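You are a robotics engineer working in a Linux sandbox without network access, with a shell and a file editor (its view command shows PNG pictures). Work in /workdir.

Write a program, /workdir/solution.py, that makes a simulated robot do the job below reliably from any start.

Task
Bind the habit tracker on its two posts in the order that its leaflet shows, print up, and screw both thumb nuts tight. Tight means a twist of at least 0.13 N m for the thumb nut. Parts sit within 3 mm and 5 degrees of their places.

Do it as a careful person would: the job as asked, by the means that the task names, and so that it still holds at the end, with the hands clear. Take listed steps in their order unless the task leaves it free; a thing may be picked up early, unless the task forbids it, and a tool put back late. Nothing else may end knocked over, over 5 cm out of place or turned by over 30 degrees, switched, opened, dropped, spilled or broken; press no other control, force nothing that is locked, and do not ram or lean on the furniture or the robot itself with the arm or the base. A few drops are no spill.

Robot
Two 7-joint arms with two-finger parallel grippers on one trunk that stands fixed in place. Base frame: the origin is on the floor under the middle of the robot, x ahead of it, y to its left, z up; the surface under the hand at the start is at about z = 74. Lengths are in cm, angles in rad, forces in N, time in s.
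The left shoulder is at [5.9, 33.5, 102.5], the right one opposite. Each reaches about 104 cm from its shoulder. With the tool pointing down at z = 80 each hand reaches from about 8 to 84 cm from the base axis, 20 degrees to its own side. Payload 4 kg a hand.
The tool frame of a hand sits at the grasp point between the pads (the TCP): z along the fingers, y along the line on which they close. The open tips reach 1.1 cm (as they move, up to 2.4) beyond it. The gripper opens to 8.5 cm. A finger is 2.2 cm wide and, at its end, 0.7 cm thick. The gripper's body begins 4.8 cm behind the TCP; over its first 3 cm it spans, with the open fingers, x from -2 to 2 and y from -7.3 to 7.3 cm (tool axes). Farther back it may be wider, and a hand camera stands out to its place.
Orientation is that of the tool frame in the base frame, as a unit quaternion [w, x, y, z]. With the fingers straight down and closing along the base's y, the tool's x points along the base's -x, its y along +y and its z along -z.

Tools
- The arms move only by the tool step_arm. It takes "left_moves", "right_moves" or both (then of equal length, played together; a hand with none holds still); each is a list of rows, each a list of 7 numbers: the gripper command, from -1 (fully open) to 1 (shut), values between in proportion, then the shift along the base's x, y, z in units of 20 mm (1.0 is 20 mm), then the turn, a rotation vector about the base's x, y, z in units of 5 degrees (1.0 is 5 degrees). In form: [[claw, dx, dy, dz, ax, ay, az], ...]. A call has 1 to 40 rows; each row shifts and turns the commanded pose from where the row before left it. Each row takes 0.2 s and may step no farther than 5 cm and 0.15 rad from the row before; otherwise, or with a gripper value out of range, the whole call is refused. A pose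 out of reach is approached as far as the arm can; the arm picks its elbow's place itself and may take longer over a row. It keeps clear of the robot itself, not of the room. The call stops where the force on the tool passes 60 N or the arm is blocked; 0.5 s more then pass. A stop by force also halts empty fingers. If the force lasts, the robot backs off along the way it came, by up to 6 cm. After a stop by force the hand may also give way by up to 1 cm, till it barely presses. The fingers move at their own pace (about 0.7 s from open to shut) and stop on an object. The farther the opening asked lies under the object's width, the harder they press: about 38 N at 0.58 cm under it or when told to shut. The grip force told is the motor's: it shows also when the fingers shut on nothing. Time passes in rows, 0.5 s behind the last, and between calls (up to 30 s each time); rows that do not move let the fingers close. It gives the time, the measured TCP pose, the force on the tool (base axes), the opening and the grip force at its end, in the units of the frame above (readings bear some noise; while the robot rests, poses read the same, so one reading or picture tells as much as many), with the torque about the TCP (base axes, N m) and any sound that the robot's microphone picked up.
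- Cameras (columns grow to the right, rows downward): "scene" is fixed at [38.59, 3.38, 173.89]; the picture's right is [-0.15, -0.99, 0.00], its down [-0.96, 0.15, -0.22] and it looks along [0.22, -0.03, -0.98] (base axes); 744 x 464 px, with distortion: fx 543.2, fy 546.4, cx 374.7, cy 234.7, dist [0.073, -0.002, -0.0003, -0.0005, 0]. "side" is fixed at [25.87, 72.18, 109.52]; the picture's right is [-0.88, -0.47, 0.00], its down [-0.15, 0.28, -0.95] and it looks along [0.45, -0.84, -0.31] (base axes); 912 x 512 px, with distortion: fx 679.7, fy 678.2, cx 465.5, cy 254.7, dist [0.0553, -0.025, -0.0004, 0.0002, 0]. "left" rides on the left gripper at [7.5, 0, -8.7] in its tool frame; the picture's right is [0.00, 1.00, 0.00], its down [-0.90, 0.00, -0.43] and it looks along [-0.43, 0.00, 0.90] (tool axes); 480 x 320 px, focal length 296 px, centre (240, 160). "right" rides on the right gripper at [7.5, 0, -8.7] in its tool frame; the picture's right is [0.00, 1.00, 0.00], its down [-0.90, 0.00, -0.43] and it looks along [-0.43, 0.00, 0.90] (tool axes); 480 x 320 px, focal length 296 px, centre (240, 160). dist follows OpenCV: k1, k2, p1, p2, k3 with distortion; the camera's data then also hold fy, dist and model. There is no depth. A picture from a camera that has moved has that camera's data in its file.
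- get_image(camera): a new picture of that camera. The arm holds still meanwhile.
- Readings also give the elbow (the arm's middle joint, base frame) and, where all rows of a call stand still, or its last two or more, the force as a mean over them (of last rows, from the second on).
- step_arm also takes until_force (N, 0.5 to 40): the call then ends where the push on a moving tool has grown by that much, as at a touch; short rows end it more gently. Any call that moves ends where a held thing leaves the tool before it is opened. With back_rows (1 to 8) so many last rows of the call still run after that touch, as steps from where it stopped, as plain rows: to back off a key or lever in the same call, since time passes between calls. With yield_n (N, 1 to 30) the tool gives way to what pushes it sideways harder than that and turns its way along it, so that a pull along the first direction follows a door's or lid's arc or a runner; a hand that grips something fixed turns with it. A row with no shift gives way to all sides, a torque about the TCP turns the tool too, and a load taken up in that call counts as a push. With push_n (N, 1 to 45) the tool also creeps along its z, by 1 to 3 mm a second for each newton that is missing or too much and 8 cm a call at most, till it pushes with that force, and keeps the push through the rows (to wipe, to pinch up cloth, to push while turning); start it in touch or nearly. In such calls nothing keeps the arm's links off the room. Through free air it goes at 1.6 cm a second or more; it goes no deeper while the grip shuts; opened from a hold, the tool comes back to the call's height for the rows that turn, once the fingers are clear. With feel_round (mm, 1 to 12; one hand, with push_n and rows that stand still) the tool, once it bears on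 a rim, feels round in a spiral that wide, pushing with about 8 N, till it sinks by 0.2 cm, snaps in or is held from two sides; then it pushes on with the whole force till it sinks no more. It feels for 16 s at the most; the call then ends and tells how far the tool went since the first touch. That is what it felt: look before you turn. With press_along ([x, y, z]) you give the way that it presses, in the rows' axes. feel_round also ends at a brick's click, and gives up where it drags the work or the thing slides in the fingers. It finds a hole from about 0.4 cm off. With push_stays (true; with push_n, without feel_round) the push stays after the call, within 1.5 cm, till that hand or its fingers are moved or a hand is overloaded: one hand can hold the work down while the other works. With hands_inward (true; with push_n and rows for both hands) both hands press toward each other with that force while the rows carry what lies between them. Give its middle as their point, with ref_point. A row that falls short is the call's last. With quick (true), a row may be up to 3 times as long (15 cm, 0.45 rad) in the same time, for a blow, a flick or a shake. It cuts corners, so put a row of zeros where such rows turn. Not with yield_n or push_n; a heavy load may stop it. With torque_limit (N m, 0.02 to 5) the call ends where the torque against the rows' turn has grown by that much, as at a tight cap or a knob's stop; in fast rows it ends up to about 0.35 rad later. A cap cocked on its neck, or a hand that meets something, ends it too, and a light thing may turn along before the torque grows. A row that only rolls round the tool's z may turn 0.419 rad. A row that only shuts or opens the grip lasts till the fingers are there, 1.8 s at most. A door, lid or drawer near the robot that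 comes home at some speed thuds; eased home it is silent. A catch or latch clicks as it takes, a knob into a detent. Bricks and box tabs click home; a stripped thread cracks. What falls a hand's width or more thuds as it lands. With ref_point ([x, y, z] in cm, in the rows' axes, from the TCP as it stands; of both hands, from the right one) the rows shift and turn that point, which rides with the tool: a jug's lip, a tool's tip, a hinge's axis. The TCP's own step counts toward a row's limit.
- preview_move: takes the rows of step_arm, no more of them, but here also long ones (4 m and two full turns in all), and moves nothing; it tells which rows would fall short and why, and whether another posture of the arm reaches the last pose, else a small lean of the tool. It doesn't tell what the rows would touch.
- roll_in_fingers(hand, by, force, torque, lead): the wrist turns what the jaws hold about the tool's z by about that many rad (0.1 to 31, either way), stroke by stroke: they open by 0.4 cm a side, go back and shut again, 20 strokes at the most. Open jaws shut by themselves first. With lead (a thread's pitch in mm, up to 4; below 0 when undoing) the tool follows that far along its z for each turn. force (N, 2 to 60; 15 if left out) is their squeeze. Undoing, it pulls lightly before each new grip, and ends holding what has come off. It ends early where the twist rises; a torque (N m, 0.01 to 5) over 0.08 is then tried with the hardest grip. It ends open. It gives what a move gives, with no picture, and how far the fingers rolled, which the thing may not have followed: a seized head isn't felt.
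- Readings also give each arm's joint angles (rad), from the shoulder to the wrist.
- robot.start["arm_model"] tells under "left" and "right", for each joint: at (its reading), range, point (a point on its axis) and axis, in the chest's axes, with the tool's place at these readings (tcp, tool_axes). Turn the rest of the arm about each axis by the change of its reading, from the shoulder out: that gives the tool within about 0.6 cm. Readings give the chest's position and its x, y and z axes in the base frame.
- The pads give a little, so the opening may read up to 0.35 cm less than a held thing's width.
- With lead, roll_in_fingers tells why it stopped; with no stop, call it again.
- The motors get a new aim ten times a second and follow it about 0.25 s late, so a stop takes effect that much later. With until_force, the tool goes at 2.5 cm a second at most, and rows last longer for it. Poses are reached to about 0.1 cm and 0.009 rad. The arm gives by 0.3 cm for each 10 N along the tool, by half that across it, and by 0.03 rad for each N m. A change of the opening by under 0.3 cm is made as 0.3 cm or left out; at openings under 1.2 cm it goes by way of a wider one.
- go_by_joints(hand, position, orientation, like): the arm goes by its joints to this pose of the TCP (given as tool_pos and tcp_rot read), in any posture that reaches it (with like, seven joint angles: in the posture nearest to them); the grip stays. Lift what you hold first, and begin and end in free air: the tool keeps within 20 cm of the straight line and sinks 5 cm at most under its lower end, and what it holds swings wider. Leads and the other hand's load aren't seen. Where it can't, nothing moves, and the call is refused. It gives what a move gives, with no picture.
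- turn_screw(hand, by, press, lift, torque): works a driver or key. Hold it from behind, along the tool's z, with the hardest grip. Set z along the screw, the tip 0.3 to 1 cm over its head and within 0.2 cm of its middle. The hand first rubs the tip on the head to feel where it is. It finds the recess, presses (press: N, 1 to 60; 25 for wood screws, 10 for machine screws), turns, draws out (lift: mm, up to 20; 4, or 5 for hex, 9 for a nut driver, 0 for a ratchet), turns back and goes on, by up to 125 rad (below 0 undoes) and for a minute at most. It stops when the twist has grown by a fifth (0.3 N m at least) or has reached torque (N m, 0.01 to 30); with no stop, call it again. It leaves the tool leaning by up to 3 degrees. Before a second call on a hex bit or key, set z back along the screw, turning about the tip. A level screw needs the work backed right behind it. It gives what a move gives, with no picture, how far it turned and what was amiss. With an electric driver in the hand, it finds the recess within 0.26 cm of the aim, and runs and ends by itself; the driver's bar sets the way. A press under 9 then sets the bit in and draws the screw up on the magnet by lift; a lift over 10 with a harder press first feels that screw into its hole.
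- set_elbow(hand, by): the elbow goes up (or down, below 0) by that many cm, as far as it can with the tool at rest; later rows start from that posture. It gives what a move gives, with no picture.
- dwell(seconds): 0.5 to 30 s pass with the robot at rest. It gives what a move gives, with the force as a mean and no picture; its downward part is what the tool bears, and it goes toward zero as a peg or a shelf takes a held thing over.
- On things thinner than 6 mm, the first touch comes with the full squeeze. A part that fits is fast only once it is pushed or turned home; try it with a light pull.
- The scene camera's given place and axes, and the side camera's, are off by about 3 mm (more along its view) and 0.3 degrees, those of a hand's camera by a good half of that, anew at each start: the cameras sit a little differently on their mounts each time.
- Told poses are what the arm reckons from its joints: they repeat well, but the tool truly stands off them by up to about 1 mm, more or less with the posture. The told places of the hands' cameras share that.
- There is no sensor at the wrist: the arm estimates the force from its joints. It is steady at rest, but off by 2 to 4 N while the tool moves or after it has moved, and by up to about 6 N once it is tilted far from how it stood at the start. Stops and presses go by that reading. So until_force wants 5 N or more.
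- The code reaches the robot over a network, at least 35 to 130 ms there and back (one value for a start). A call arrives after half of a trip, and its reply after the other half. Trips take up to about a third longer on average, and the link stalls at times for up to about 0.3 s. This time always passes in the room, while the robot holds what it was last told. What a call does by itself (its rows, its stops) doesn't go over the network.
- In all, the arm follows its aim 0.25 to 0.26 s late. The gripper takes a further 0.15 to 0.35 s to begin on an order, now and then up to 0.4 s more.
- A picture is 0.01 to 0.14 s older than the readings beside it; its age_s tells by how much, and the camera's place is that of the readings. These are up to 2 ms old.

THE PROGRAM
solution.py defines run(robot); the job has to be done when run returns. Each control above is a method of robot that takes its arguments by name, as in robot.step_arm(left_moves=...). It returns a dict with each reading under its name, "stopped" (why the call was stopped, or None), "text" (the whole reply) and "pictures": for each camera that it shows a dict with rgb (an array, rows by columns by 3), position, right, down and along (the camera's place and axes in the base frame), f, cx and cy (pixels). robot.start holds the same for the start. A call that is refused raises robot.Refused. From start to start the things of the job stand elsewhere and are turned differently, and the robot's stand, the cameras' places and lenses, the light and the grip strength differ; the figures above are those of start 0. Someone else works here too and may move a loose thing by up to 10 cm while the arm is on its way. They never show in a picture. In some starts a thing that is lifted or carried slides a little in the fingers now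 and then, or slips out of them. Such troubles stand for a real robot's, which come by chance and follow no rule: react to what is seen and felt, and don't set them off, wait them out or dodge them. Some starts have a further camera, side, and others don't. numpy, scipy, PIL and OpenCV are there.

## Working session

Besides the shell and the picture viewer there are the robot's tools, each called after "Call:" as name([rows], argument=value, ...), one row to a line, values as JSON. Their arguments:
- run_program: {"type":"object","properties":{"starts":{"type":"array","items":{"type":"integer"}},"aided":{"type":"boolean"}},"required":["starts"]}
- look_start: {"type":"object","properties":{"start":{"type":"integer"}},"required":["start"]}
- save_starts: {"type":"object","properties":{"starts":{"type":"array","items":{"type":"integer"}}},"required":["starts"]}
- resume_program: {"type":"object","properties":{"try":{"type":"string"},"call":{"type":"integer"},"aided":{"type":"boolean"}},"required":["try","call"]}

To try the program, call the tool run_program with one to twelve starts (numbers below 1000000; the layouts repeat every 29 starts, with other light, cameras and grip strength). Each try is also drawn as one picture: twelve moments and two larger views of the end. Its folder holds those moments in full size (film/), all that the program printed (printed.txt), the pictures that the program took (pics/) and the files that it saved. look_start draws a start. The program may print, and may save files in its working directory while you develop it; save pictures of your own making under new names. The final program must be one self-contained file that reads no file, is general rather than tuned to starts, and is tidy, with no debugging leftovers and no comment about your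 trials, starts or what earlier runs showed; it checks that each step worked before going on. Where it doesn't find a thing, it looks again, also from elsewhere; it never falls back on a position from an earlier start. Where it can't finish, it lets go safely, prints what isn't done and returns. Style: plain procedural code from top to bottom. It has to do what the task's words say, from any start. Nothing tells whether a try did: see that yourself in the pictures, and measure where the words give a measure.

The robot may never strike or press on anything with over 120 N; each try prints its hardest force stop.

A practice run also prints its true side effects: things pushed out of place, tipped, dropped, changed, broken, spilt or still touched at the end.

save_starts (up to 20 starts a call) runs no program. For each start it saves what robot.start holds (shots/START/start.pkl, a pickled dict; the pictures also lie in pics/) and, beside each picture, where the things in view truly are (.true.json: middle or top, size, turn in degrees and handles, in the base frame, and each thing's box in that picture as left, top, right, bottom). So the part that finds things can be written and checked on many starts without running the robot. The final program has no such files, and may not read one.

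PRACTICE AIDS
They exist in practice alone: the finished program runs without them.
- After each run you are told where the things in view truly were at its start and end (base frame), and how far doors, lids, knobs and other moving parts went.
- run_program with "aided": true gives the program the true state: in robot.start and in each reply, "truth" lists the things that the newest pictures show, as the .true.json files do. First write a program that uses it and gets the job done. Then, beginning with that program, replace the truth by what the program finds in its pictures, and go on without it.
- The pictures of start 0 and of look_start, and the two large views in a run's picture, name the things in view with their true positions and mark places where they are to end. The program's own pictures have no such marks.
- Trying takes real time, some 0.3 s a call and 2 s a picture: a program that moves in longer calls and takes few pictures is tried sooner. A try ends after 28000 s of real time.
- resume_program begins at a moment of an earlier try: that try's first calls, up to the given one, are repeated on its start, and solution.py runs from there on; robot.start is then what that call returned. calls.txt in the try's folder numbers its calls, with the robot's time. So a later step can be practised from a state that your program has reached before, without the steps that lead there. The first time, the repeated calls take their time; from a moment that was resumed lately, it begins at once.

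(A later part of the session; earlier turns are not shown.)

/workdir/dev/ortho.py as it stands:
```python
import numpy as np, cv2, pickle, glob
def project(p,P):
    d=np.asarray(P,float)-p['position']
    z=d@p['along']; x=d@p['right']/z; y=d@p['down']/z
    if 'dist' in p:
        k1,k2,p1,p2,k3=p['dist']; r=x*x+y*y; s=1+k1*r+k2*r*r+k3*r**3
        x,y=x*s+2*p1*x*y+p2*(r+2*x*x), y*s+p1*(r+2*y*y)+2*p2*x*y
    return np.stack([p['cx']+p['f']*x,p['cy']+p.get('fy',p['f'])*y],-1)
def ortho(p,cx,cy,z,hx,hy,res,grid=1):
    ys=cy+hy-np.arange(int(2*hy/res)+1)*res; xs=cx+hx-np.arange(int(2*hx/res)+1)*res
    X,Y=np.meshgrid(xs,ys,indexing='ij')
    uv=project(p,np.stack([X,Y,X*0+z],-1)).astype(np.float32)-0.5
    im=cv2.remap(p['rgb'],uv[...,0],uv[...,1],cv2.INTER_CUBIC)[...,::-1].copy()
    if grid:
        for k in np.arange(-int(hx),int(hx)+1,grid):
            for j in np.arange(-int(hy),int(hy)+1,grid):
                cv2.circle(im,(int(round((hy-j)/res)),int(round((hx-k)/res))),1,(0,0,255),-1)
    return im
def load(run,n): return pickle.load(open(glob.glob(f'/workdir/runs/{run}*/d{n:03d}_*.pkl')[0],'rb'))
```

```bash
cd /workdir/dev; cat p3.py p4.py hooks.py
```

```text
# ---------------------------------------------------------------- getting to know the workplace

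def survey(rig):
    """Note roughly where the sheets lie, as far as the first overview that shows the back cover has them."""
    for view in overviews(rig):
        found = {}
        for name in sorted(SHEETS, key=lambda name: (name == SPINE, name == BACK)):
            pose, score = spot_sheet(view, name, np.array([65.0, 0.0, rig.board + 0.8]), 48)
            if score > 0.55:
                found[name] = pose
                hide(view, place(pose, outline(-SHEETS[name].width / 2, SHEETS[name].width / 2)[:, :3]))
        if BACK in found and inspect_back(rig, found.pop(BACK)):
            rig.seen.update({name: facing_like(pose, rig.seen[BACK]) for name, pose in found.items()})
            return
    raise RuntimeError("the back cover with its posts was not found")


def facing_like(pose, other):
    """The pose, or the same turned end for end, whichever is nearer to the other's heading."""
    return pose if pose[:3, 0] @ other[:3, 0] > 0 else pose @ turn(z=180)


def calibrate(rig, hand, view):
    """Learn a hand camera's colour cast from the board and its true place from its own fingertips."""
    view.hidden[:] = 0
    error, share = camera_error(view, view.tool, rig.now[hand + "_finger_gap"])
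    if share > 0.75:
        rig.gain[hand], rig.camera_error[hand] = view.gain, error
    return share > 0.75


def inspect_back(rig, guess):
    """Measure the back cover with each hand, held as it will be over the posts. Gives whether that worked."""
    guess = facing_like(guess, np.eye(4))
    for hand in SIDE:
        for distance in (22, 25, 28):
            if hand not in rig.camera_error:
                _, view = look_at(rig, guess[:3, 3], distance, [hand], 90 + SIDE[hand] * heading(guess))
                if view is not None:
                    calibrate(rig, hand, view)
        if hand not in rig.camera_error:
            return False
        poses = []
        for height in (10.0, 6.5, 5.8):
            holds_over = [levelled(facing_like(guess, np.eye(4))) @ shift(z=height) @ grip_pose(FRONT, hand, lean)
                          for lean in (0, 15, 25)]
            over = min(holds_over, key=lambda pose: strain(rig, hand, pose) + tilt(pose @ turn(y=180)) / 4)
            take_turn(rig, hand)
            if not travel(rig, hand, over):
                return False
            view = look(rig, hand)
            guess, share = measure_sheet(view, BACK, levelled(guess), (0.8, 0.8, 0.8, 0, 0, 3))
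            if share < 0.6:
                return False
            poses.append(guess)
        guess = max((guess, guess @ turn(z=180)), key=lambda pose: sum(measure_post(view, top)[1] for top in post_tips(pose)))
        rig.back[hand] = (facing_like(poses[-2], guess) + guess) / 2
    rig.seen[BACK] = guess
    rig.board = np.mean([back[2, 3] for back in rig.back.values()]) - SHEETS[BACK].thickness
    return True


def learn_order(rig):
    """Find the leaflet behind the board, from above anything that stands there, and read its steps."""
    stack, table = rig.seen[BACK][:3, 3], rig.board - BOARD_HEIGHT
    for hand, facing, back_off, pitch in (("left", 0, 10, 42), ("left", 0, 16, 46), ("right", 0, 10, 42),
                                          ("left", 30, 10, 42), ("right", -30, 10, 42),
                                          ("left", 60, 10, 42), ("right", -60, 10, 42)):
        frame = shift(stack[0], stack[1] + 4 * SIDE[hand], table) @ turn(z=facing)
        take_turn(rig, hand)
        if not (travel(rig, hand, frame @ shift(-back_off - 8, 0, 34) @ pointing(0, -15))
                and move(rig, hand, frame @ shift(-back_off, 0, 40) @ pointing(0, -pitch))):
            continue
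        view = look(rig, hand)
        leaflet, score = spot_leaflet(view, place(frame, [22, 0, 0])[0], facing)
        order = read_leaflet(view, leaflet) if score > 0.7 else None
        move(rig, hand, frame @ shift(-back_off - 8, 0, 26) @ pointing(45 * SIDE[hand]))
        if order:
            rig.leaflet = leaflet
            return order
    raise RuntimeError("the leaflet could not be read")


# ---------------------------------------------------------------- stacking the sheets

def grip_pose(name, hand, lean, along=0.4):
    """The tool's pose in a sheet's frame when the pads hold its long edges; `along` goes toward the camera."""
    depth = SHEETS[name].thickness + GRIP_DEPTH - PAD_WIDTH / 2 * np.sin(np.radians(abs(lean)))
    return (shift(0, -SIDE[hand] * along, -depth) @ pointing(90 * SIDE[hand], lean)
            @ shift(z=-tip_reach(SHEETS[name].width)))


def seat(rig, hand, name, height):
    """The pose of a sheet on the posts with its underside this high over the back cover."""
    sheet = SHEETS[name]
    return rig.back[hand] @ shift(SHEETS[BACK].holes - sheet.holes, 0, height + sheet.thickness)


def is_stacked(rig, hand, name, pose):
    wanted = seat(rig, hand, name, rig.stacked)
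    off = place(pose, hole_places(name)) - place(wanted, hole_places(name))
    return np.linalg.norm(off[:, :2], axis=1).max() < 0.4 and abs(off[:, 2]).max() < 0.5


def plan_sheet(rig, name, pose, view=None, tried=()):
    """The best hand and grip for taking a sheet from this pose to the posts."""
    options = []
    for hand in SIDE:
        for lean in (0, 15, 25, -15):
            for along in (0.4, 1.3, -0.6, 2.4, -1.4, 3.6) if view else (0.4,):
                hold = grip_pose(name, hand, lean, along)
                tool = pose @ hold
                cost = strain(rig, hand, tool, shift(z=6) @ tool, seat(rig, hand, name, POST_HEIGHT + 1.5) @ hold) / 2
                if np.isfinite(cost):
                    cost += abs(lean) / 4 + abs(along - 0.4) - 0.3 * SIDE[hand] * (pose - rig.seen[BACK])[1, 3]
                    cost += 2 * sum(np.allclose(hold, earlier) for earlier in tried)
                    if view:
                        gap = SHEETS[name].width + 0.8
                        cost += 15 * clutter(view, pose[:3, 3], tool, gap) + 15 * max(0.5 - room(rig, tool, gap), 0)
                    options.append((cost, hand, hold))
    return min(options, key=lambda option: option[0])[1:] if options else (None, None)


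def inspect_sheet(rig, name, guess):
    """Look for a sheet from above a guess. Gives the hand that looked, its view and the pose, or three Nones."""
    for distance, quarter in ((25, 0), (30, 90)):
        hand, _ = plan_sheet(rig, name, levelled(guess))
        hands = [hand] if hand else list(SIDE)
        hand, view = look_at(rig, guess[:3, 3], distance, hands, 90 + SIDE[hands[0]] * heading(guess) + quarter)
        if view is None:
            continue
        fits = []
        for height in (guess[2, 3], rig.board + 1.0, rig.board + 3.0, rig.board + 5.0):
            rough, score = spot_sheet(view, name, np.r_[guess[:2, 3], height], 12)
            if score > 0.3:
                rough = rough if "block" in name or name == FRONT else facing_like(rough, guess)
                for start in (rough, rough @ turn(z=180)) if "tab" in name else (rough,):
                    pose, share = measure_sheet(view, name, start, LYING)
                    if colour_score(view, sheet_terms(name, 0.4), pose[None])[0] > 0.45:
                        fits.append((share + hole_contrast(view, name, pose) / 4, share, pose))
                    if share > 0.88 and hole_contrast(view, name, pose) > 0.2:
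                        break
            if fits and max(fit[1] for fit in fits) > 0.88:
                break
        if fits:
            _, share, pose = max(fits, key=lambda fit: fit[0])
            if share > 0.62:
                return hand, view, facing_like(pose, rig.seen[BACK]) if name == SPINE else pose
            guess = pose
    return None, None, None


def find_sheet(rig, name):
    """A close view of a sheet: where it was last seen, or else wherever an overview shows it."""
    if name in rig.seen:
        hand, view, pose = inspect_sheet(rig, name, rig.seen[name])
        if pose is not None:
            return hand, view, pose
    for overview in overviews(rig):
        guess, score = spot_sheet(overview, name, np.r_[rig.seen[BACK][:2, 3], rig.board + 1.0], 48)
        if score > 0.45:
            hand, view, pose = inspect_sheet(rig, name, facing_like(guess, rig.seen[BACK]))
            if pose is not None:
                return hand, view, pose
    raise RuntimeError(f"the {name} was not found")


def settled(pose):
    return levelled(pose) if tilt(pose) < 3 else pose


def pick_sheet(rig, name, pose, hand, hold):
    """Take a sheet by its long edges, after a last look from just above it. Gives whether it is held."""
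    width = SHEETS[name].width
    take_turn(rig, hand)
    if not travel(rig, hand, shift(z=4) @ settled(pose) @ hold):
        return False
    fresh, share = measure_sheet(look(rig, hand), name, pose, LYING)
    if share < 0.55 or np.linalg.norm((fresh - pose)[:3, 3]) > 1.5:
        return False
    rig.seen[name] = fresh
    tool = settled(fresh) @ hold
    grip(rig, hand, width + 0.9)
    if not feel_to(rig, hand, tool @ shift(z=-1.5), 0.5):
        return False
    if not feel_to(rig, hand, tool):
        short = between(rig.goal[hand], tool)[2, 3]
        if short > GRIP_DEPTH + SHEETS[name].thickness:
            return False
        move(rig, hand, rig.goal[hand] @ shift(z=-0.25))
    grip(rig, hand, width - 0.8)
    rig.load = (hand, width)
    return holds(rig, hand, width)


def measure_hold(rig, hand, name, hold):
    """The tool's pose in the held sheet's frame as the hand camera shows it, or None if the sheet is gone."""
    if not holds(rig, hand, SHEETS[name].width):
        return None
    view = look(rig, hand)
    pose, share = measure_sheet(view, name, view.tool @ np.linalg.inv(hold), HELD)
    return between(pose, view.tool) if share > 0.55 else hold


def thread_sheet(rig, hand, name, hold):
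    """Carry a held sheet over the posts and lower it onto them. Gives whether it is on both."""
    over = seat(rig, hand, name, POST_HEIGHT + 1.6)
    if not rise(rig, hand, max((over @ hold - rig.goal[hand])[2, 3], 2.0)):
        return False
    for x, y, twist in ((0, 0, 0), (0, 0, 0), (0, 0, 0), (0.13, 0, 0), (-0.13, 0, 0), (0, 0.13, 0), (0, -0.13, 0),
                        (0, 0, 1.3), (0, 0, -1.3)):
        hold = measure_hold(rig, hand, name, hold)
        if hold is None or not move(rig, hand, over @ hold):
            return False
        earlier, hold = hold, measure_hold(rig, hand, name, hold)
        if hold is None:
            return False
        if np.linalg.norm((hold - earlier)[:3, 3]) > 0.5:
            continue
        aim = shift(x, y) @ turn(z=twist) @ hold
        if not feel_to(rig, hand, seat(rig, hand, name, POST_HEIGHT + 0.4) @ aim, 0.5):
            rise(rig, hand, 1.0)
            continue
        if feel_to(rig, hand, seat(rig, hand, name, POST_HEIGHT - 0.7) @ aim, 0.1):
            tips = place(aim, lattice([-1.1, 1.1], 0, tip_reach(SHEETS[name].width)))
            below = max(-tips[:, 2].min() - SHEETS[name].thickness, 0.0)
            feel_to(rig, hand, seat(rig, hand, name, min(rig.stacked + below + 0.25, POST_HEIGHT - 0.7)) @ aim, 0.35)
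            return True
        if not holds(rig, hand, SHEETS[name].width):
            return False
        rise(rig, hand, 1.5)
    return False


def let_go(rig):
    """Open the hand that has a load, after lowering it till it touches, and lift the hand clear."""
    if rig.load is not None:
        hand, width = rig.load
        if holds(rig, hand, width):
            feel_to(rig, hand, shift(z=rig.board - BOARD_HEIGHT - rig.goal[hand][2, 3]) @ rig.goal[hand], 0.3)
            rise(rig, hand, 0.2)
        release(rig)


def release(rig):
    hand, width = rig.load
    grip(rig, hand, width + 1.0)
    rig.load = None
    rise(rig, hand, max(rig.board + POST_HEIGHT + 4.2 - rig.goal[hand][2, 3], 1.5))
    grip(rig, hand, FULL_GAP)


def stack_sheet(rig, name):
    tried = []
    for _ in range(10):
        hand, view, pose = find_sheet(rig, name)
        rig.seen[name] = pose
        if is_stacked(rig, hand, name, pose):
            break
        hand, hold = plan_sheet(rig, name, settled(pose), view, tried)
        if hand is None:
            raise RuntimeError(f"the {name} lies out of reach")
        tried.append(hold)
        picked = pick_sheet(rig, name, pose, hand, hold)
        if picked and thread_sheet(rig, hand, name, hold):
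            release(rig)
            rig.seen[name], share = measure_sheet(look(rig, hand), name, seat(rig, hand, name, rig.stacked), HELD)
            if share > 0.6 and is_stacked(rig, hand, name, rig.seen[name]):
                break
        elif picked:
            if holds(rig, hand, SHEETS[name].width):
                travel(rig, hand, shift(z=5) @ levelled(pose) @ hold)
            under = levelled(rig.goal[hand] @ np.linalg.inv(hold))
            rig.seen[name] = shift(z=rig.board + 1.0 - under[2, 3]) @ under
        let_go(rig)
    else:
        raise RuntimeError(f"the {name} would not go onto the posts")
    rig.stacked += SHEETS[name].thickness


# ---------------------------------------------------------------- the job

def run(robot):
    start = robot.start
    chest, axes = np.array(start["chest position"]), np.array(start["chest axes"])
    rig = SimpleNamespace(
        robot=robot, now=start, goal={}, claw={hand: -1.0 for hand in SIDE}, load=None,
        shoulder={hand: chest + start["arm_model"][hand]["point"][1] @ axes for hand in SIDE},
        reading_error={hand: np.zeros(3) for hand in SIDE}, camera_error={}, gain={},
        board=TABLE_GUESS + BOARD_HEIGHT, leaflet=None, back={}, seen={}, stacked=0.0)
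    to_do = ["stack the sheets", "tighten the thumb nuts"]
    try:
        for hand in SIDE:
            rig.goal[hand] = reported_pose(rig, hand)
            raise_elbow(rig, hand)
        survey(rig)
        order = learn_order(rig)
        to_do[:1] = [f"stack the {name}" for name in order]
        for name in order:
            stack_sheet(rig, name)
            to_do.pop(0)
        print("The habit tracker is bound and both thumb nuts are tight.")
    except (RuntimeError, robot.Refused) as trouble:
        print(f"Stopped: {trouble}. Not done: {', '.join(to_do)}.")
    try:
        let_go(rig)
        for hand in SIDE:
            park(rig, hand)
    except (RuntimeError, robot.Refused) as trouble:
        print(f"The hands could not be drawn back: {trouble}.")


# ======== practice-only logging
import sys as _sys, pickle as _pickle, traceback as _tb
_S = SimpleNamespace(n=0, rig=None, truth=None, calls=0)
def _p(T): return '(%.2f %.2f %.2f h%.1f t%.1f)' % (*T[:3, 3], heading(T), min(tilt(T), 180 - tilt(T)))
def _f(x):
    if isinstance(x, np.ndarray) and x.shape == (4, 4): return _p(x)
    if isinstance(x, np.ndarray): return str(np.round(x, 2).tolist())[:90]
    if isinstance(x, (float, np.floating)): return '%.2f' % x
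    if isinstance(x, (tuple, list)): return '[' + ' '.join(_f(y) for y in x[:10]) + ']'
    if isinstance(x, SimpleNamespace): return '_'
    return str(x)
def _log(*a): print('%6.1f c%d' % (_S.rig.now['time_s'] if _S.rig else 0, _S.calls), *a, file=_S.file)
def _wrap(name, before=False):
    if name not in globals(): return
    fn = globals()[name]
    def g(*a, **k):
        if a and isinstance(a[0], SimpleNamespace) and hasattr(a[0], 'robot'): _S.rig = a[0]
        if before: _log('>>', name, *[_f(x) for x in a[1:]])
        r = fn(*a, **k)
        if name == 'move':
            h = a[1]; now = a[0].now
            if not r: _log('!! move', h, 'to', _p(a[2]), 'at', _p(a[0].goal[h]), now['stopped'], now[h + '_force'], 'gap', now[h + '_finger_gap'], 'elbow', now[h + '_elbow'])
            if now['right_elbow'][1] < -32.5 and h == 'right': _log('elbow', now['right_elbow'])
            return r
        _log('  ', name, *([] if before else [_f(x) for x in a[1:3]]), '->', _f(r))
        return r
    globals()[name] = g
for _n in ('stack_sheet', 'fasten_nut', 'pick_sheet', 'thread_sheet', 'inspect_sheet', 'inspect_back', 'learn_order', 'inspect_nut', 'pick_nut', 'seat_nut', 'tighten', 'stand_up', 'shove_sheet'): _wrap(_n, True)
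for _n in ('move', 'measure_sheet', 'camera_error', 'spot_leaflet', 'spot_sheet', 'plan_sheet', 'is_stacked', 'measure_nut', 'measure_post', 'plan_nut', 'nut_on_post', 'measure_nut_hold', 'grip', 'raise_elbow', 'spot_nuts'): _wrap(_n)
_look = look
def look(rig, camera):
    v = _look(rig, camera); _S.n += 1
    _pickle.dump(dict(rgb=v.rgb.astype(np.uint8), truth=_S.truth, view={k: x for k, x in vars(v).items() if k not in ('rgb', 'maps', 'hidden')}, hidden=np.packbits(v.hidden), cam=camera,
                      now={k: x for k, x in rig.now.items() if k not in ('pictures', 'truth')}, state={k: x for k, x in vars(rig).items() if k not in ('robot', 'now')}), open('v%03d_%s.pkl' % (_S.n, camera), 'wb'))
    _log('   look', _S.n, camera, _p(v.tool) if camera in SIDE else '')
    return v
class _R:
    def __init__(s, r): s._r = r
    def __getattr__(s, n):
        x = getattr(s._r, n)
        if n in ('start', 'Refused') or not callable(x): return x
        def g(*a, **k):
            _S.calls += 1
            r = x(*a, **k)
            if n == 'get_image': _S.truth = r.get('truth')
            if n == 'roll_in_fingers' or 'feel_round' in k or 'torque_limit' in k: _log('  ', n, {a: b for a, b in k.items() if 'moves' not in a}, r['stopped'], r['text'][:330].replace('\n', ' | '))
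            elif any(w in r.get('text', '') for w in ('thud', 'crack', 'click')): _log('!! sound', [l for l in r['text'].split('\n') if any(w in l for w in ('thud', 'crack', 'click'))])
            return r
        return g
_run = run
def run(robot):
    _S.file = open('log.txt', 'w', buffering=1)
    try: globals().get('_test', _run)(_R(robot))
    except Exception: _tb.print_exc(file=_S.file); print('EXCEPTION', _tb.format_exc()[-600:])
    _log('end')
```

```bash
cd /workdir; ls runs | tail -20; grep -v "spot_sheet" runs/012_start0/log.txt | cut -c1-170 | head -120; grep -c . runs/012_start0/log.txt; grep -E '!!|elbow' runs/012_start0/log.txt | cut -c1-200
```

```text
003_start0
004_start0
005_start0
006_start0
007_start0
007_start4
008_start0
009_start0
010_start0
011_start1
011_start12
011_start2
011_start25
011_start26
011_start9
012_start0
   1.2 c1    raise_elbow left -> None
   2.6 c2    raise_elbow right -> None
   8.6 c5    look 1 scene 
   8.6 c5 >> inspect_back (67.15 -2.12 75.60 h0.8 t0.0)
  14.0 c7    look 2 left (67.15 2.65 87.12 h-89.3 t15.0)
  14.0 c7    camera_error (67.15 2.65 87.12 h-89.3 t15.0) 8.53 -> [[-0.21, 0.02, 0.12] 0.97]
  15.2 c9    look 3 left (67.04 -1.96 86.88 h-88.9 t15.1)
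  15.2 c9    measure_sheet back cover (67.15 -2.12 75.60 h0.8 t0.0) -> [(67.90 -2.37 75.29 h-0.0 t0.0) 0.94]
  17.3 c12    look 4 left (67.99 -2.24 83.14 h-89.9 t15.1)
  17.3 c12    measure_sheet back cover (67.90 -2.37 75.29 h-0.0 t0.0) -> [(67.91 -2.37 75.26 h-0.3 t0.0) 0.89]
  20.2 c16    look 5 left (67.86 -2.24 82.31 h-90.4 t15.1)
  20.2 c16    measure_sheet back cover (67.91 -2.37 75.26 h-0.3 t0.0) -> [(67.89 -2.40 75.28 h0.1 t0.0) 0.84]
  20.2 c16    measure_post [69.9, -7.4, 80.08] -> [[69.82, -7.38, 80.08] 0.95]
  20.2 c16    measure_post [69.88, 2.6, 80.08] -> [[69.88, 2.56, 80.08] 0.81]
  20.2 c16    measure_post [65.88, 2.6, 80.08] -> [[65.66, 2.82, 80.08] 0.22]
  20.2 c16    measure_post [65.9, -7.4, 80.08] -> [[65.89, -7.65, 80.08] 0.42]
  29.2 c20    look 6 right (67.85 -4.06 87.46 h90.2 t0.0)
  29.2 c20    camera_error (67.85 -4.06 87.46 h90.2 t0.0) 8.53 -> [[0.19, -0.13, -0.06] 0.99]
  30.4 c22    look 7 right (67.78 -1.97 86.37 h90.1 t0.0)
  30.4 c22    measure_sheet back cover (67.89 -2.40 75.28 h0.1 t0.0) -> [(67.87 -2.38 75.15 h-0.2 t0.0) 0.89]
  32.5 c25    look 8 right (67.88 -2.05 82.68 h90.1 t0.3)
  32.5 c25    measure_sheet back cover (67.87 -2.38 75.15 h-0.2 t0.0) -> [(67.80 -2.38 75.07 h-0.2 t0.0) 0.84]
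  36.6 c29    look 9 right (67.83 -1.95 81.94 h89.6 t0.0)
  36.6 c29    measure_sheet back cover (67.80 -2.38 75.07 h-0.2 t0.0) -> [(67.80 -2.38 75.10 h0.4 t0.0) 0.84]
  36.6 c29    measure_post [69.83, -7.37, 79.9] -> [[69.8, -7.35, 79.9] 0.45]
  36.6 c29    measure_post [69.77, 2.63, 79.9] -> [[69.8, 2.56, 79.9] 0.96]
  36.6 c29    measure_post [65.77, 2.6, 79.9] -> [[65.71, 2.82, 79.9] 0.31]
  36.6 c29    measure_post [65.83, -7.4, 79.9] -> [[65.58, -7.59, 79.9] 0.04]
  36.6 c29    inspect_back -> True
  36.6 c29 >> learn_order
  46.8 c34    look 10 left (57.90 1.55 114.10 h-179.8 t42.3)
  46.8 c34    spot_leaflet [89.8, 1.62, 74.07] 0 -> [(85.00 7.41 74.92 h-5.3 t59.9) 0.96]
  50.0 c35    learn_order -> [blue page block blue tab card orange page block orange tab card yellow page block yellow tab card green page block green tab card front cove
  50.0 c35 >> stack_sheet blue page block
  50.0 c35 >> inspect_sheet blue page block (67.43 19.05 75.60 h-0.3 t0.0)
  50.0 c35    plan_sheet blue page block (67.43 19.05 75.60 h-0.3 t0.0) -> [left (0.00 0.11 0.98 h-90.0 t15.0)]
  52.6 c37    look 11 left (67.40 19.81 90.96 h-90.3 t0.4)
  52.6 c37    measure_sheet blue page block (67.80 18.79 75.60 h0.4 t0.0) -> [(67.81 18.62 76.32 h-0.2 t0.8) 1.00]
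  52.6 c37    inspect_sheet -> [left _ (67.81 18.62 76.32 h-0.2 t0.8)]
  52.6 c37    is_stacked left blue page block -> False
  52.6 c37    plan_sheet blue page block (67.81 18.62 76.32 h-0.2 t0.0) -> [left (-0.00 0.60 0.77 h-90.0 t0.0)]
  52.6 c37 >> pick_sheet blue page block (67.81 18.62 76.32 h-0.2 t0.8) left (-0.00 0.60 0.77 h-90.0 t0.0)
  55.8 c40    look 12 left (67.78 19.29 80.98 h-90.3 t0.0)
  55.8 c40    measure_sheet blue page block (67.81 18.62 76.32 h-0.2 t0.8) -> [(67.83 18.67 76.30 h-0.2 t0.6) 1.00]
  57.1 c41    grip left 6.70 -> 6.72
  63.5 c44    grip left 5.00 -> 5.80
  63.5 c44    pick_sheet -> True
  63.5 c44 >> thread_sheet left blue page block (-0.00 0.60 0.77 h-90.0 t0.0)
  64.8 c46    look 13 left (67.84 19.22 83.15 h-90.4 t0.4)
  64.8 c46    measure_sheet blue page block (67.84 18.62 82.38 h-0.4 t0.4) -> [(67.85 18.63 82.27 h-0.3 t0.8) 0.98]
  67.3 c48    look 14 left (67.79 -1.78 83.11 h-90.1 t0.9)
  67.3 c48    measure_sheet blue page block (67.80 -2.37 82.23 h-0.1 t0.5) -> [(67.81 -2.37 82.23 h-0.1 t0.7) 0.99]
  74.1 c51    thread_sheet -> True
  75.3 c52    grip left 6.80 -> 6.84
  78.0 c54    grip left 8.50 -> 8.53
  78.0 c55    look 15 left (67.91 -1.80 83.82 h-89.8 t1.6)
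  78.0 c55    measure_sheet blue page block (67.90 -2.39 75.87 h-0.1 t0.0) -> [(67.96 -2.33 75.82 h-0.1 t0.3) 0.98]
  78.0 c55    is_stacked left blue page block -> True
  78.0 c55    stack_sheet -> None
  78.0 c55 >> stack_sheet blue tab card
  78.0 c55 >> inspect_sheet blue tab card (58.45 -23.13 75.60 h0.2 t0.0)
  78.0 c55    plan_sheet blue tab card (58.45 -23.13 75.60 h0.2 t0.0) -> [right (-0.00 0.40 1.17 h90.0 t0.0)]
  84.6 c58    look 16 right (58.49 -23.91 90.88 h90.1 t0.0)
  84.6 c58    measure_sheet blue tab card (58.95 -23.64 75.60 h-0.2 t0.0) -> [(58.93 -23.44 75.79 h0.1 t0.3) 1.00]
  84.6 c58    inspect_sheet -> [right _ (58.93 -23.44 75.79 h0.1 t0.3)]
  84.6 c58    is_stacked right blue tab card -> False
  84.6 c58    plan_sheet blue tab card (58.93 -23.44 75.79 h0.1 t0.0) -> [right (-0.00 2.40 1.17 h90.0 t0.0)]
  84.6 c58 >> pick_sheet blue tab card (58.93 -23.44 75.79 h0.1 t0.3) right (-0.00 2.40 1.17 h90.0 t0.0)
  87.8 c61    look 17 right (58.89 -21.00 80.99 h90.1 t0.6)
  87.8 c61    measure_sheet blue tab card (58.93 -23.44 75.79 h0.1 t0.3) -> [(58.92 -23.44 75.75 h0.1 t0.3) 0.98]
  89.2 c62    grip right 6.70 -> 6.72
  95.1 c65    grip right 5.00 -> 4.76
  95.1 c65    pick_sheet -> False
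  97.1 c66    grip right 6.80 -> 6.84
  99.8 c68    grip right 8.50 -> 8.53
  99.8 c68 >> inspect_sheet blue tab card (58.92 -23.44 75.75 h0.1 t0.3)
  99.8 c68    plan_sheet blue tab card (58.92 -23.44 75.75 h0.1 t0.0) -> [right (-0.00 0.40 1.17 h90.0 t0.0)]
 101.2 c70    look 18 right (58.92 -24.22 91.02 h90.1 t0.4)
 101.2 c70    measure_sheet blue tab card (59.22 -23.46 75.75 h0.4 t0.0) -> [(59.13 -23.43 75.76 h-0.3 t0.8) 0.98]
 101.2 c70    inspect_sheet -> [right _ (59.13 -23.43 75.76 h-0.3 t0.8)]
 101.2 c70    is_stacked right blue tab card -> False
 101.2 c70    plan_sheet blue tab card (59.13 -23.43 75.76 h-0.3 t0.0) -> [right (-0.00 1.30 1.17 h90.0 t0.0)]
 101.2 c70 >> pick_sheet blue tab card (59.13 -23.43 75.76 h-0.3 t0.8) right (-0.00 1.30 1.17 h90.0 t0.0)
 104.4 c73    look 19 right (59.09 -22.11 80.91 h89.6 t0.7)
 104.4 c73    measure_sheet blue tab card (59.13 -23.43 75.76 h-0.3 t0.8) -> [(59.10 -23.43 75.76 h-0.3 t0.5) 0.98]
 105.7 c74    grip right 6.70 -> 6.72
 111.7 c77    grip right 5.00 -> 5.80
 111.7 c77    pick_sheet -> True
 111.7 c77 >> thread_sheet right blue tab card (-0.00 1.30 1.17 h90.0 t0.0)
 113.1 c79    look 20 right (59.11 -22.15 82.82 h89.6 t0.5)
 113.1 c79    measure_sheet blue tab card (59.11 -23.45 81.66 h-0.4 t0.5) -> [(59.10 -23.49 81.67 h-0.3 t0.9) 1.00]
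 115.7 c81    look 21 right (67.82 -0.91 82.82 h90.1 t0.7)
 115.7 c81    measure_sheet blue tab card (67.81 -2.25 81.67 h0.1 t0.4) -> [(67.80 -2.26 81.38 h-0.0 t3.4) 1.00]
 122.0 c84    thread_sheet -> True
 123.1 c85    grip right 6.80 -> 6.88
 125.7 c87    grip right 8.50 -> 8.53
 125.7 c88    look 22 right (67.80 -1.02 83.85 h90.4 t3.8)
 125.7 c88    measure_sheet blue tab card (67.80 -2.38 75.88 h0.1 t0.0) -> [(67.81 -2.42 75.89 h0.3 t0.7) 0.90]
 125.7 c88    is_stacked right blue tab card -> True
 125.7 c88    stack_sheet -> None
 125.7 c88 >> stack_sheet orange page block
 125.7 c88 >> inspect_sheet orange page block (49.66 18.98 75.60 h0.0 t0.0)
 125.7 c88    plan_sheet orange page block (49.66 18.98 75.60 h0.0 t0.0) -> [left (0.00 0.11 0.98 h-90.0 t15.0)]
 131.5 c91    look 23 left (49.83 19.77 90.87 h-90.1 t0.5)
 131.5 c91    measure_sheet orange page block (50.19 18.75 75.60 h-0.7 t0.0) -> [(50.21 18.66 76.29 h-0.2 t0.5) 1.00]
 131.5 c91    inspect_sheet -> [left _ (50.21 18.66 76.29 h-0.2 t0.5)]
 131.5 c91    is_stacked left orange page block -> False
 131.5 c91    plan_sheet orange page block (50.21 18.66 76.29 h-0.2 t0.0) -> [left (-0.00 0.60 0.77 h-90.0 t0.0)]
 131.5 c91 >> pick_sheet orange page block (50.21 18.66 76.29 h-0.2 t0.5) left (-0.00 0.60 0.77 h-90.0 t0.0)
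 134.7 c94    look 24 left (50.16 19.27 81.05 h-90.1 t0.2)
 134.7 c94    measure_sheet orange page block (50.21 18.66 76.29 h-0.2 t0.5) -> [(50.23 18.67 76.27 h-0.2 t1.0) 0.99]
 136.0 c95    grip left 6.70 -> 6.72
 142.0 c98    grip left 5.00 -> 5.80
 142.0 c98    pick_sheet -> True
 142.0 c98 >> thread_sheet left orange page block (-0.00 0.60 0.77 h-90.0 t0.0)
 143.4 c100    look 25 left (50.22 19.27 83.09 h-90.0 t0.5)
 143.4 c100    measure_sheet orange page block (50.23 18.67 82.32 h-0.0 t0.5) -> [(50.24 18.74 82.23 h-0.2 t0.9) 0.99]
 146.3 c102    look 26 left (67.93 -1.89 83.03 h-90.1 t1.0)
 146.3 c102    measure_sheet orange page block (67.96 -2.43 82.18 h-0.2 t0.0) -> [(67.96 -2.43 82.18 h-0.2 t0.1) 0.97]
 152.6 c105    thread_sheet -> True
384
   1.2 c1    raise_elbow left -> None
   2.6 c2    raise_elbow right -> None
 163.8 c111 elbow [40.6, -34.21, 126.39]
 320.1 c217 !! move right to (67.70 -21.04 83.87 h90.1 t0.0) at (67.77 -20.99 84.77 h90.2 t0.2) None [0.5, -0.8, 0.3] gap 6.8 elbow [38.71, -24.11, 127.41]
 385.3 c268 !! move right to (58.32 -2.08 83.31 h90.1 t0.0) at (58.29 -2.09 83.33 h89.8 t0.1) stopped in row 5 (right hand): the held thing left the tool; the commanded pose is now the measured one [0
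```

```bash
cd /workdir; ls runs/008_start0 runs/009_start0 runs/010_start0 | head -70; for r in 008 009 010; do echo == $r; cut -c1-260 runs/${r}_start0/printed.txt | head -40; done; ls dev; tail -3 runs/012_start0/calls.txt | cut -c1-200; sed -n 62,66p runs/012_start0/calls.txt | cut -c1-250
```

```text
runs/008_start0:
calls.txt
d001_right_look.pkl
d002_right_look.pkl
d003_right_down.pkl
d004_right_grip.pkl
d005_right_over.pkl
d006_side_.pkl
d007_right_touch.pkl
d008_side_.pkl
d009_right_felt.pkl
d010_side_.pkl
d011_right_rolled.pkl
d012_side_.pkl
d013_right_rolled.pkl
d014_side_.pkl
d015_right_rolled.pkl
d016_side_.pkl
d017_right_rolled.pkl
d018_side_.pkl
film
film.png
log.txt
pics
printed.txt
solution.py

runs/009_start0:
calls.txt
d001_right_grip.pkl
d002_right_over.pkl
d003_right_touch.pkl
d004_right_rolled.pkl
d005_right_rolled.pkl
d006_right_rolled.pkl
d007_right_rolled.pkl
d008_right_rolled.pkl
d009_right_rolled.pkl
d010_right_rolled.pkl
d011_right_rolled.pkl
d012_right_rolled.pkl
d013_right_rolled.pkl
d014_right_rolled.pkl
film
film.png
log.txt
pics
printed.txt
solution.py

runs/010_start0:
calls.txt
film
film.png
log.txt
pics
printed.txt
solution.py
== 008
== 009
== 010
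build.sh
core.py
data.py
e1.py
e2.py
e3.py
e4.py
e5.py
e6.py
e7.py
e8.py
ev.py
hooks.py
leaf.pkl
lf.py
lib0.py
m.png
m2.png
mont.py
ortho.py
ov.py
ov0.png
ov1.png
ov2.png
ov3.png
ov4.png
p1.py
p2.py
p3.py
p4.py
show.py
stats.py
t1.py
t2.py
t3.py
t4.py
t5.py
290 412.7 s step_arm
291 412.8 s get_image
292 416.4 s step_arm
62 89.2 s step_arm
63 91.0 s step_arm
64 93.5 s step_arm
65 95.1 s step_arm
66 97.1 s step_arm
```

```bash
cd /workdir; for r in 008 009; do echo == $r; cut -c1-330 runs/${r}_start0/log.txt | head -32; done; cat dev/show.py; cat dev/data.py
```

```text
== 008
grip 3.4 right t 187.5 [57.79, -20.4, 86.01] [-0.001, 0.709, 0.705, 0.004] F [1.4, -0.8, 0.4] M [0.2, 0.46, -0.02] gap 3.4 0.0 stop None
go [ 66 -14  84] right t 189.1 [66.09, -13.96, 83.98] [0.002, 0.498, 0.867, -0.001] F [0.2, -2.6, 1.0] M [0.38, -0.08, -0.03] gap 3.4 0.0 stop None
go [71.  -5.9 84. ] right t 190.4 [70.99, -5.9, 83.99] [-0.002, 0.498, 0.867, -0.003] F [1.6, -1.3, -0.9] M [0.3, 0.33, -0.11] gap 3.4 0.0 stop None
T look [([74.9, -1.2, 75.4], 89.0, 0), ([73.7, -5.9, 75.4], -80.0, 0)]
go [71.  -6.5 83. ] right t 192.9 [71.0, -6.54, 83.0] [-0.002, 0.002, 1.0, 0.002] F [0.7, -1.9, -0.5] M [0.28, 0.33, 0.05] gap 3.4 0.0 stop None
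T look [([74.9, -1.2, 75.4], 89.0, 0), ([73.7, -5.9, 75.4], -80.0, 0)]
go [73.7 -5.9 81. ] right t 194.1 [73.73, -5.91, 81.16] [0.003, 0.004, 1.0, 0.002] F [0.4, -3.4, 1.6] M [0.62, 0.21, -0.16] gap 3.4 0.0 stop None
go [73.7 -5.9 77.5] right t 195.6 [73.63, -5.89, 77.39] [0.0, -0.004, 1.0, 0.0] F [1.7, -1.2, 0.6] M [0.27, 0.43, -0.14] gap 3.4 0.1 stop None
T down [([74.9, -1.2, 75.4], 89.0, 0), ([73.7, -5.9, 75.4], -80.0, 0)]
grip 1.0 right t 197.1 [73.6, -5.9, 77.3] [0.0, -0.004, 1.0, 0.0] F [1.7, -1.4, 0.5] M [0.3, 0.46, -0.12] gap 1.8 27.7 stop None
T grip [([74.9, -1.2, 75.4], 89.0, 0), ([73.7, -5.9, 75.4], -80.0, 0)]
go [73.7 -5.9 81. ] right t 198.4 [73.62, -5.92, 81.08] [-0.001, -0.001, 1.0, 0.0] F [0.6, -1.6, -2.1] M [0.32, 0.3, 0.08] gap 1.8 27.5 stop None
go [72.5 -6.5 83. ] right t 199.4 [72.61, -6.53, 83.02] [-0.001, 0.0, 1.0, 0.0] F [0.0, -1.8, -1.1] M [0.53, 0.22, 0.04] gap 1.8 27.5 stop None
go [69.9 -7.4 83. ] right t 200.4 [69.86, -7.4, 82.97] [0.0, 0.0, 1.0, 0.0] F [0.9, -1.0, 0.0] M [0.22, 0.29, 0.03] gap 1.8 27.8 stop None
go [69.9 -7.4 83. ] right t 201.1 [69.87, -7.37, 82.93] [-0.001, 0.0, 1.0, 0.0] F [0.9, -0.9, -0.3] M [0.21, 0.25, 0.03] gap 1.8 28.1 stop None
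T over [([74.9, -1.2, 75.4], 89.0, 0), ([70.0, -7.4, 81.0], -81.0, 0)]
touch right t 203.4 [69.95, -7.42, 81.97] [-0.001, 0.0, 1.0, 0.0] F [0.1, -2.3, -0.3] M [0.35, 0.16, -0.12] gap 1.76 27.0 stop stopped in row 8 (right hand): the force on the tool changed by as much as was asked; the commanded pose now lies on the row's line, as far along as the tool got
T touch [([74.9, -1.2, 75.4], 89.0, 0), ([70.0, -7.4, 80.1], -75.0, 0)]
feel right t 220.8 [69.97, -7.36, 81.78] [0.001, 0.01, 1.0, 0.0] F [-1.4, 1.0, 7.9] M [0.24, 0.25, 0.04] gap 1.76 26.0 stop None

T felt [([74.9, -1.2, 75.4], 89.0, 0), ([70.0, -7.4, 80.0], -74.0, 0)]
roll right t 285.3 [69.93, -7.48, 81.48] [0.004, -0.423, 0.906, 0.006] F [1.0, -2.1, 0.2] M [0.43, 0.45, -0.06] gap 2.76 0.1 stop None
 [('stopped', None), ('time_s', 285.3), ('fingers rolled', 17.977), ('strokes', 6)]
T rolled [([74.9, -1.2, 75.4], 89.0, 0), ([70.0, -7.5, 79.8], -21.0, 0)]
roll right t 357.1 [69.96, -7.48, 81.33] [0.004, -0.255, 0.967, 0.002] F [0.8, -2.4, -0.7] M [0.28, 0.33, 0.03] gap 2.76 0.1 stop None
 [('stopped', None), ('time_s', 357.1), ('fingers rolled', 16.057), ('strokes', 6)]
T rolled [([74.9, -1.2, 75.4], 89.0, 0), ([70.0, -7.5, 79.5], 138.0, 0)]
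roll right t 392.3 [69.93, -7.5, 81.32] [-0.004, 0.996, -0.091, 0.009] F [1.0, -2.7, 0.8] M [0.31, 0.33, -0.04] gap 2.68 0.0 stop the twist at the wrist rose to the torque asked for
 [('stopped', 'the twist at the wrist rose to the torque asked for'), ('time_s', 392.3), ('fingers rolled', 3.368), ('strokes', 4)]
T rolled [([74.9, -1.2, 75.4], 89.0, 0), ([69.9, -7.4, 79.5], -83.0, 0)]
roll right t 404.1 [69.92, -7.5, 81.31] [0.0, 0.99, -0.143, 0.01] F [0.0, -1.8, -0.1] M [0.34, 0.1, -0.25] gap 2.68 0.2 stop the twist at the wrist rose to the torque asked for
 [('stopped', 'the twist at the wrist rose to the torque asked for'), ('time_s', 404.1), ('fingers rolled', 0.035), ('strokes', 2)]
== 009
grip 3.4 right t 187.5 [57.79, -20.4, 86.01] [-0.001, 0.709, 0.705, 0.004] F [1.4, -0.8, 0.4] M [0.2, 0.46, -0.02] gap 3.4 0.0 stop None
go [ 66 -14  84] right t 189.5 [66.01, -14.01, 83.94] [-0.002, 0.379, 0.925, -0.002] F [-0.4, -0.8, 0.9] M [0.14, 0.26, -0.09] gap 3.4 0.0 stop None
go [71.  -6.5 83. ] right t 191.5 [71.08, -6.51, 83.08] [0.002, 0.003, 1.0, 0.003] F [1.3, 0.4, -0.1] M [-0.07, 0.32, -0.01] gap 3.4 0.0 stop None
go [73.7 -5.9 81. ] right t 192.7 [73.64, -5.88, 80.98] [0.001, -0.002, 1.0, -0.002] F [0.3, -1.5, -1.2] M [0.21, 0.17, -0.01] gap 3.4 0.0 stop None
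go [73.7  -5.9  77.65] right t 194.1 [73.74, -5.96, 77.61] [0.001, 0.002, 1.0, 0.002] F [0.5, -2.3, 1.2] M [0.44, 0.28, -0.1] gap 3.4 0.1 stop None
go [73.7  -5.9  77.65] right t 195.2 [73.66, -5.88, 77.58] [-0.002, -0.001, 1.0, -0.002] F [1.5, -2.1, 0.5] M [0.43, 0.48, 0.02] gap 3.4 0.0 stop None
grip 1.0 right t 196.6 [73.66, -5.93, 77.71] [-0.002, 0.0, 1.0, -0.002] F [1.8, -2.1, 0.4] M [0.42, 0.47, -0.07] gap 1.8 27.5 stop None
T grip [([67.9, -2.4, 77.3], -90.0, 0)]
go [73.7 -5.9 81. ] right t 198.0 [73.67, -5.84, 81.04] [0.001, 0.0, 1.0, 0.0] F [0.1, -1.5, -0.7] M [0.02, 0.31, -0.13] gap 1.8 27.3 stop None
go [72.5 -6.5 83. ] right t 199.0 [72.51, -6.49, 82.96] [0.0, 0.0, 1.0, -0.001] F [-0.7, -1.2, -0.8] M [0.4, 0.06, -0.15] gap 1.8 27.7 stop None
go [69.9 -7.4 83. ] right t 199.9 [69.87, -7.43, 82.97] [0.0, 0.0, 1.0, 0.003] F [0.9, -1.7, -0.6] M [0.3, 0.2, 0.09] gap 1.8 27.7 stop None
go [69.9 -7.4 83. ] right t 200.7 [69.92, -7.42, 82.97] [-0.002, 0.0, 1.0, -0.002] F [1.0, -1.1, -0.4] M [0.25, 0.29, 0.13] gap 1.8 27.3 stop None
T over [([70.0, -7.4, 80.7], -80.0, 1), ([67.9, -2.4, 77.3], -90.0, 0)]
touch right t 202.6 [69.94, -7.41, 82.35] [-0.002, 0.0, 1.0, -0.001] F [0.1, -2.1, 0.9] M [0.43, 0.21, -0.04] gap 1.76 27.1 stop stopped in row 6 (right hand): the force on the tool changed by as much as was asked; the commanded pose now lies on the row's line, as far along as the tool got
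T touch [([69.9, -7.4, 80.1], -73.0, 0), ([67.9, -2.4, 77.3], -90.0, 0)]
roll {'by': 31, 'force': 20, 'torque': 0.1, 'lead': 1.0} right t 266.9 [69.9, -7.45, 82.06] [0.0, -0.419, 0.908, 0.002] F [1.7, -0.6, -0.1] M [0.22, 0.38, 0.09] gap 2.76 0.1 stop None
    [('fingers rolled', 17.977), ('strokes', 6)] -2.499
T rolled [([69.9, -7.5, 79.8], -22.0, 0), ([67.9, -2.4, 77.3], -90.0, 0)]
roll {'by': 31, 'force': 20, 'torque': 0.1, 'lead': 1.0} right t 339.0 [69.87, -7.4, 81.77] [0.003, -0.25, 0.968, -0.003] F [0.6, -2.3, 0.7] M [0.43, 0.26, -0.09] gap 2.76 0.0 stop None
    [('fingers rolled', 16.057), ('strokes', 6)] -2.855
T rolled [([69.9, -7.4, 79.5], 137.0, 0), ([67.9, -2.4, 77.3], -90.0, 0)]
roll {'by': 31, 'force': 20, 'torque': 0.1, 'lead': 1.0} right t 374.0 [69.87, -7.39, 81.73] [0.0, 0.996, 0.09, 0.001] F [0.2, -1.4, 1.1] M [0.15, 0.2, 0.1] gap 2.76 0.1 stop the twist at the wrist rose to the torque asked for
    [('fingers rolled', 3.194), ('strokes', 4)] -0.202
T rolled [([69.9, -7.4, 79.5], -62.0, 0), ([67.9, -2.4, 77.3], -90.0, 0)]
roll {'by': 3, 'force': 20, 'torque': 0.13, 'lead': 1.0} right t 385.8 [69.87, -7.39, 81.74] [0.0, 0.999, 0.048, 0.001] F [0.7, -2.2, -0.1] M [0.2, 0.33, 0.16] gap 2.76 0.0 stop the twist at the wrist rose to the torque asked for
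    [('fingers rolled', 0.035), ('strokes', 2)] -0.283
T rolled [([69.9, -7.4, 79.5], -66.0, 0), ([67.9, -2.4, 77.3], -90.0, 0)]
roll {'by': 3, 'force': 20, 'torque': 0.16, 'lead': 1.0} right t 397.7 [69.89, -7.4, 81.74] [0.001, 1.0, -0.011, 0.002] F [0.9, -1.5, 1.4] M [0.12, 0.3, 0.02] gap 2.76 0.0 stop the twist at the wrist rose to the torque asked for
    [('fingers rolled', 0.035), ('strokes', 2)] -0.393
T rolled [([69.9, -7.4, 79.5], -73.0, 0), ([67.9, -2.4, 77.3], -90.0, 0)]
roll {'by': 3, 'force': 20, 'torque': 0.2, 'lead': 1.0} right t 409.4 [69.9, -7.4, 81.75] [0.0, 0.997, -0.073, 0.001] F [0.4, -2.4, -0.2] M [0.37, 0.18, 0.06] gap 2.76 0.0 stop the twist at the wrist rose to the torque asked for
    [('fingers rolled', 0.035), ('strokes', 2)] -0.511
import sys,pickle,glob,cv2,numpy as np
from ortho import *
run=sys.argv[1]; cols=int(sys.argv[2]); sc=float(sys.argv[3])
ims=[]
for n in sys.argv[4:]:
    f=glob.glob(f'/workdir/runs/{run}*/d{int(n):03d}_*.pkl')[0]; r=pickle.load(open(f,'rb')); p=r['pic']
    im=p['rgb'][...,::-1].copy()
    if r['cam']=='side':
        u,v=project(p,[67.9,-2.4,79]).astype(int); im=im[v-53:v+53,u-80:u+80]
    im=cv2.resize(im,(int(480*sc),int(320*sc)),interpolation=cv2.INTER_CUBIC)
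    cv2.putText(im,f.split('/')[-1][:-4],(5,18),0,0.55,(0,0,255),2); ims.append(im)
while len(ims)%cols: ims.append(ims[0]*0)
cv2.imwrite('/workdir/dev/m.png',np.vstack([np.hstack(ims[i:i+cols]) for i in range(0,len(ims),cols)]))
import pickle,glob,json,numpy as np,cv2
from scipy.spatial.transform import Rotation as Rot
def shots():
    for s in range(29):
        st=pickle.load(open(f'/workdir/shots/{s}/start.pkl','rb'))
        T=json.load(open(f'/workdir/shots/{s}/pics/000_scene.true.json'))['things']
        yield s,st,T
def recs(pat='011_start*',tag='*'):
    for f in sorted(glob.glob(f'/workdir/runs/{pat}/d*_{tag}.pkl')):
        yield f,pickle.load(open(f,'rb'))
```

```bash
cd /workdir/dev; python show.py 008_start0 3 1.0 2 3 4 5 7 11 && echo ok
```

```text
ok
```

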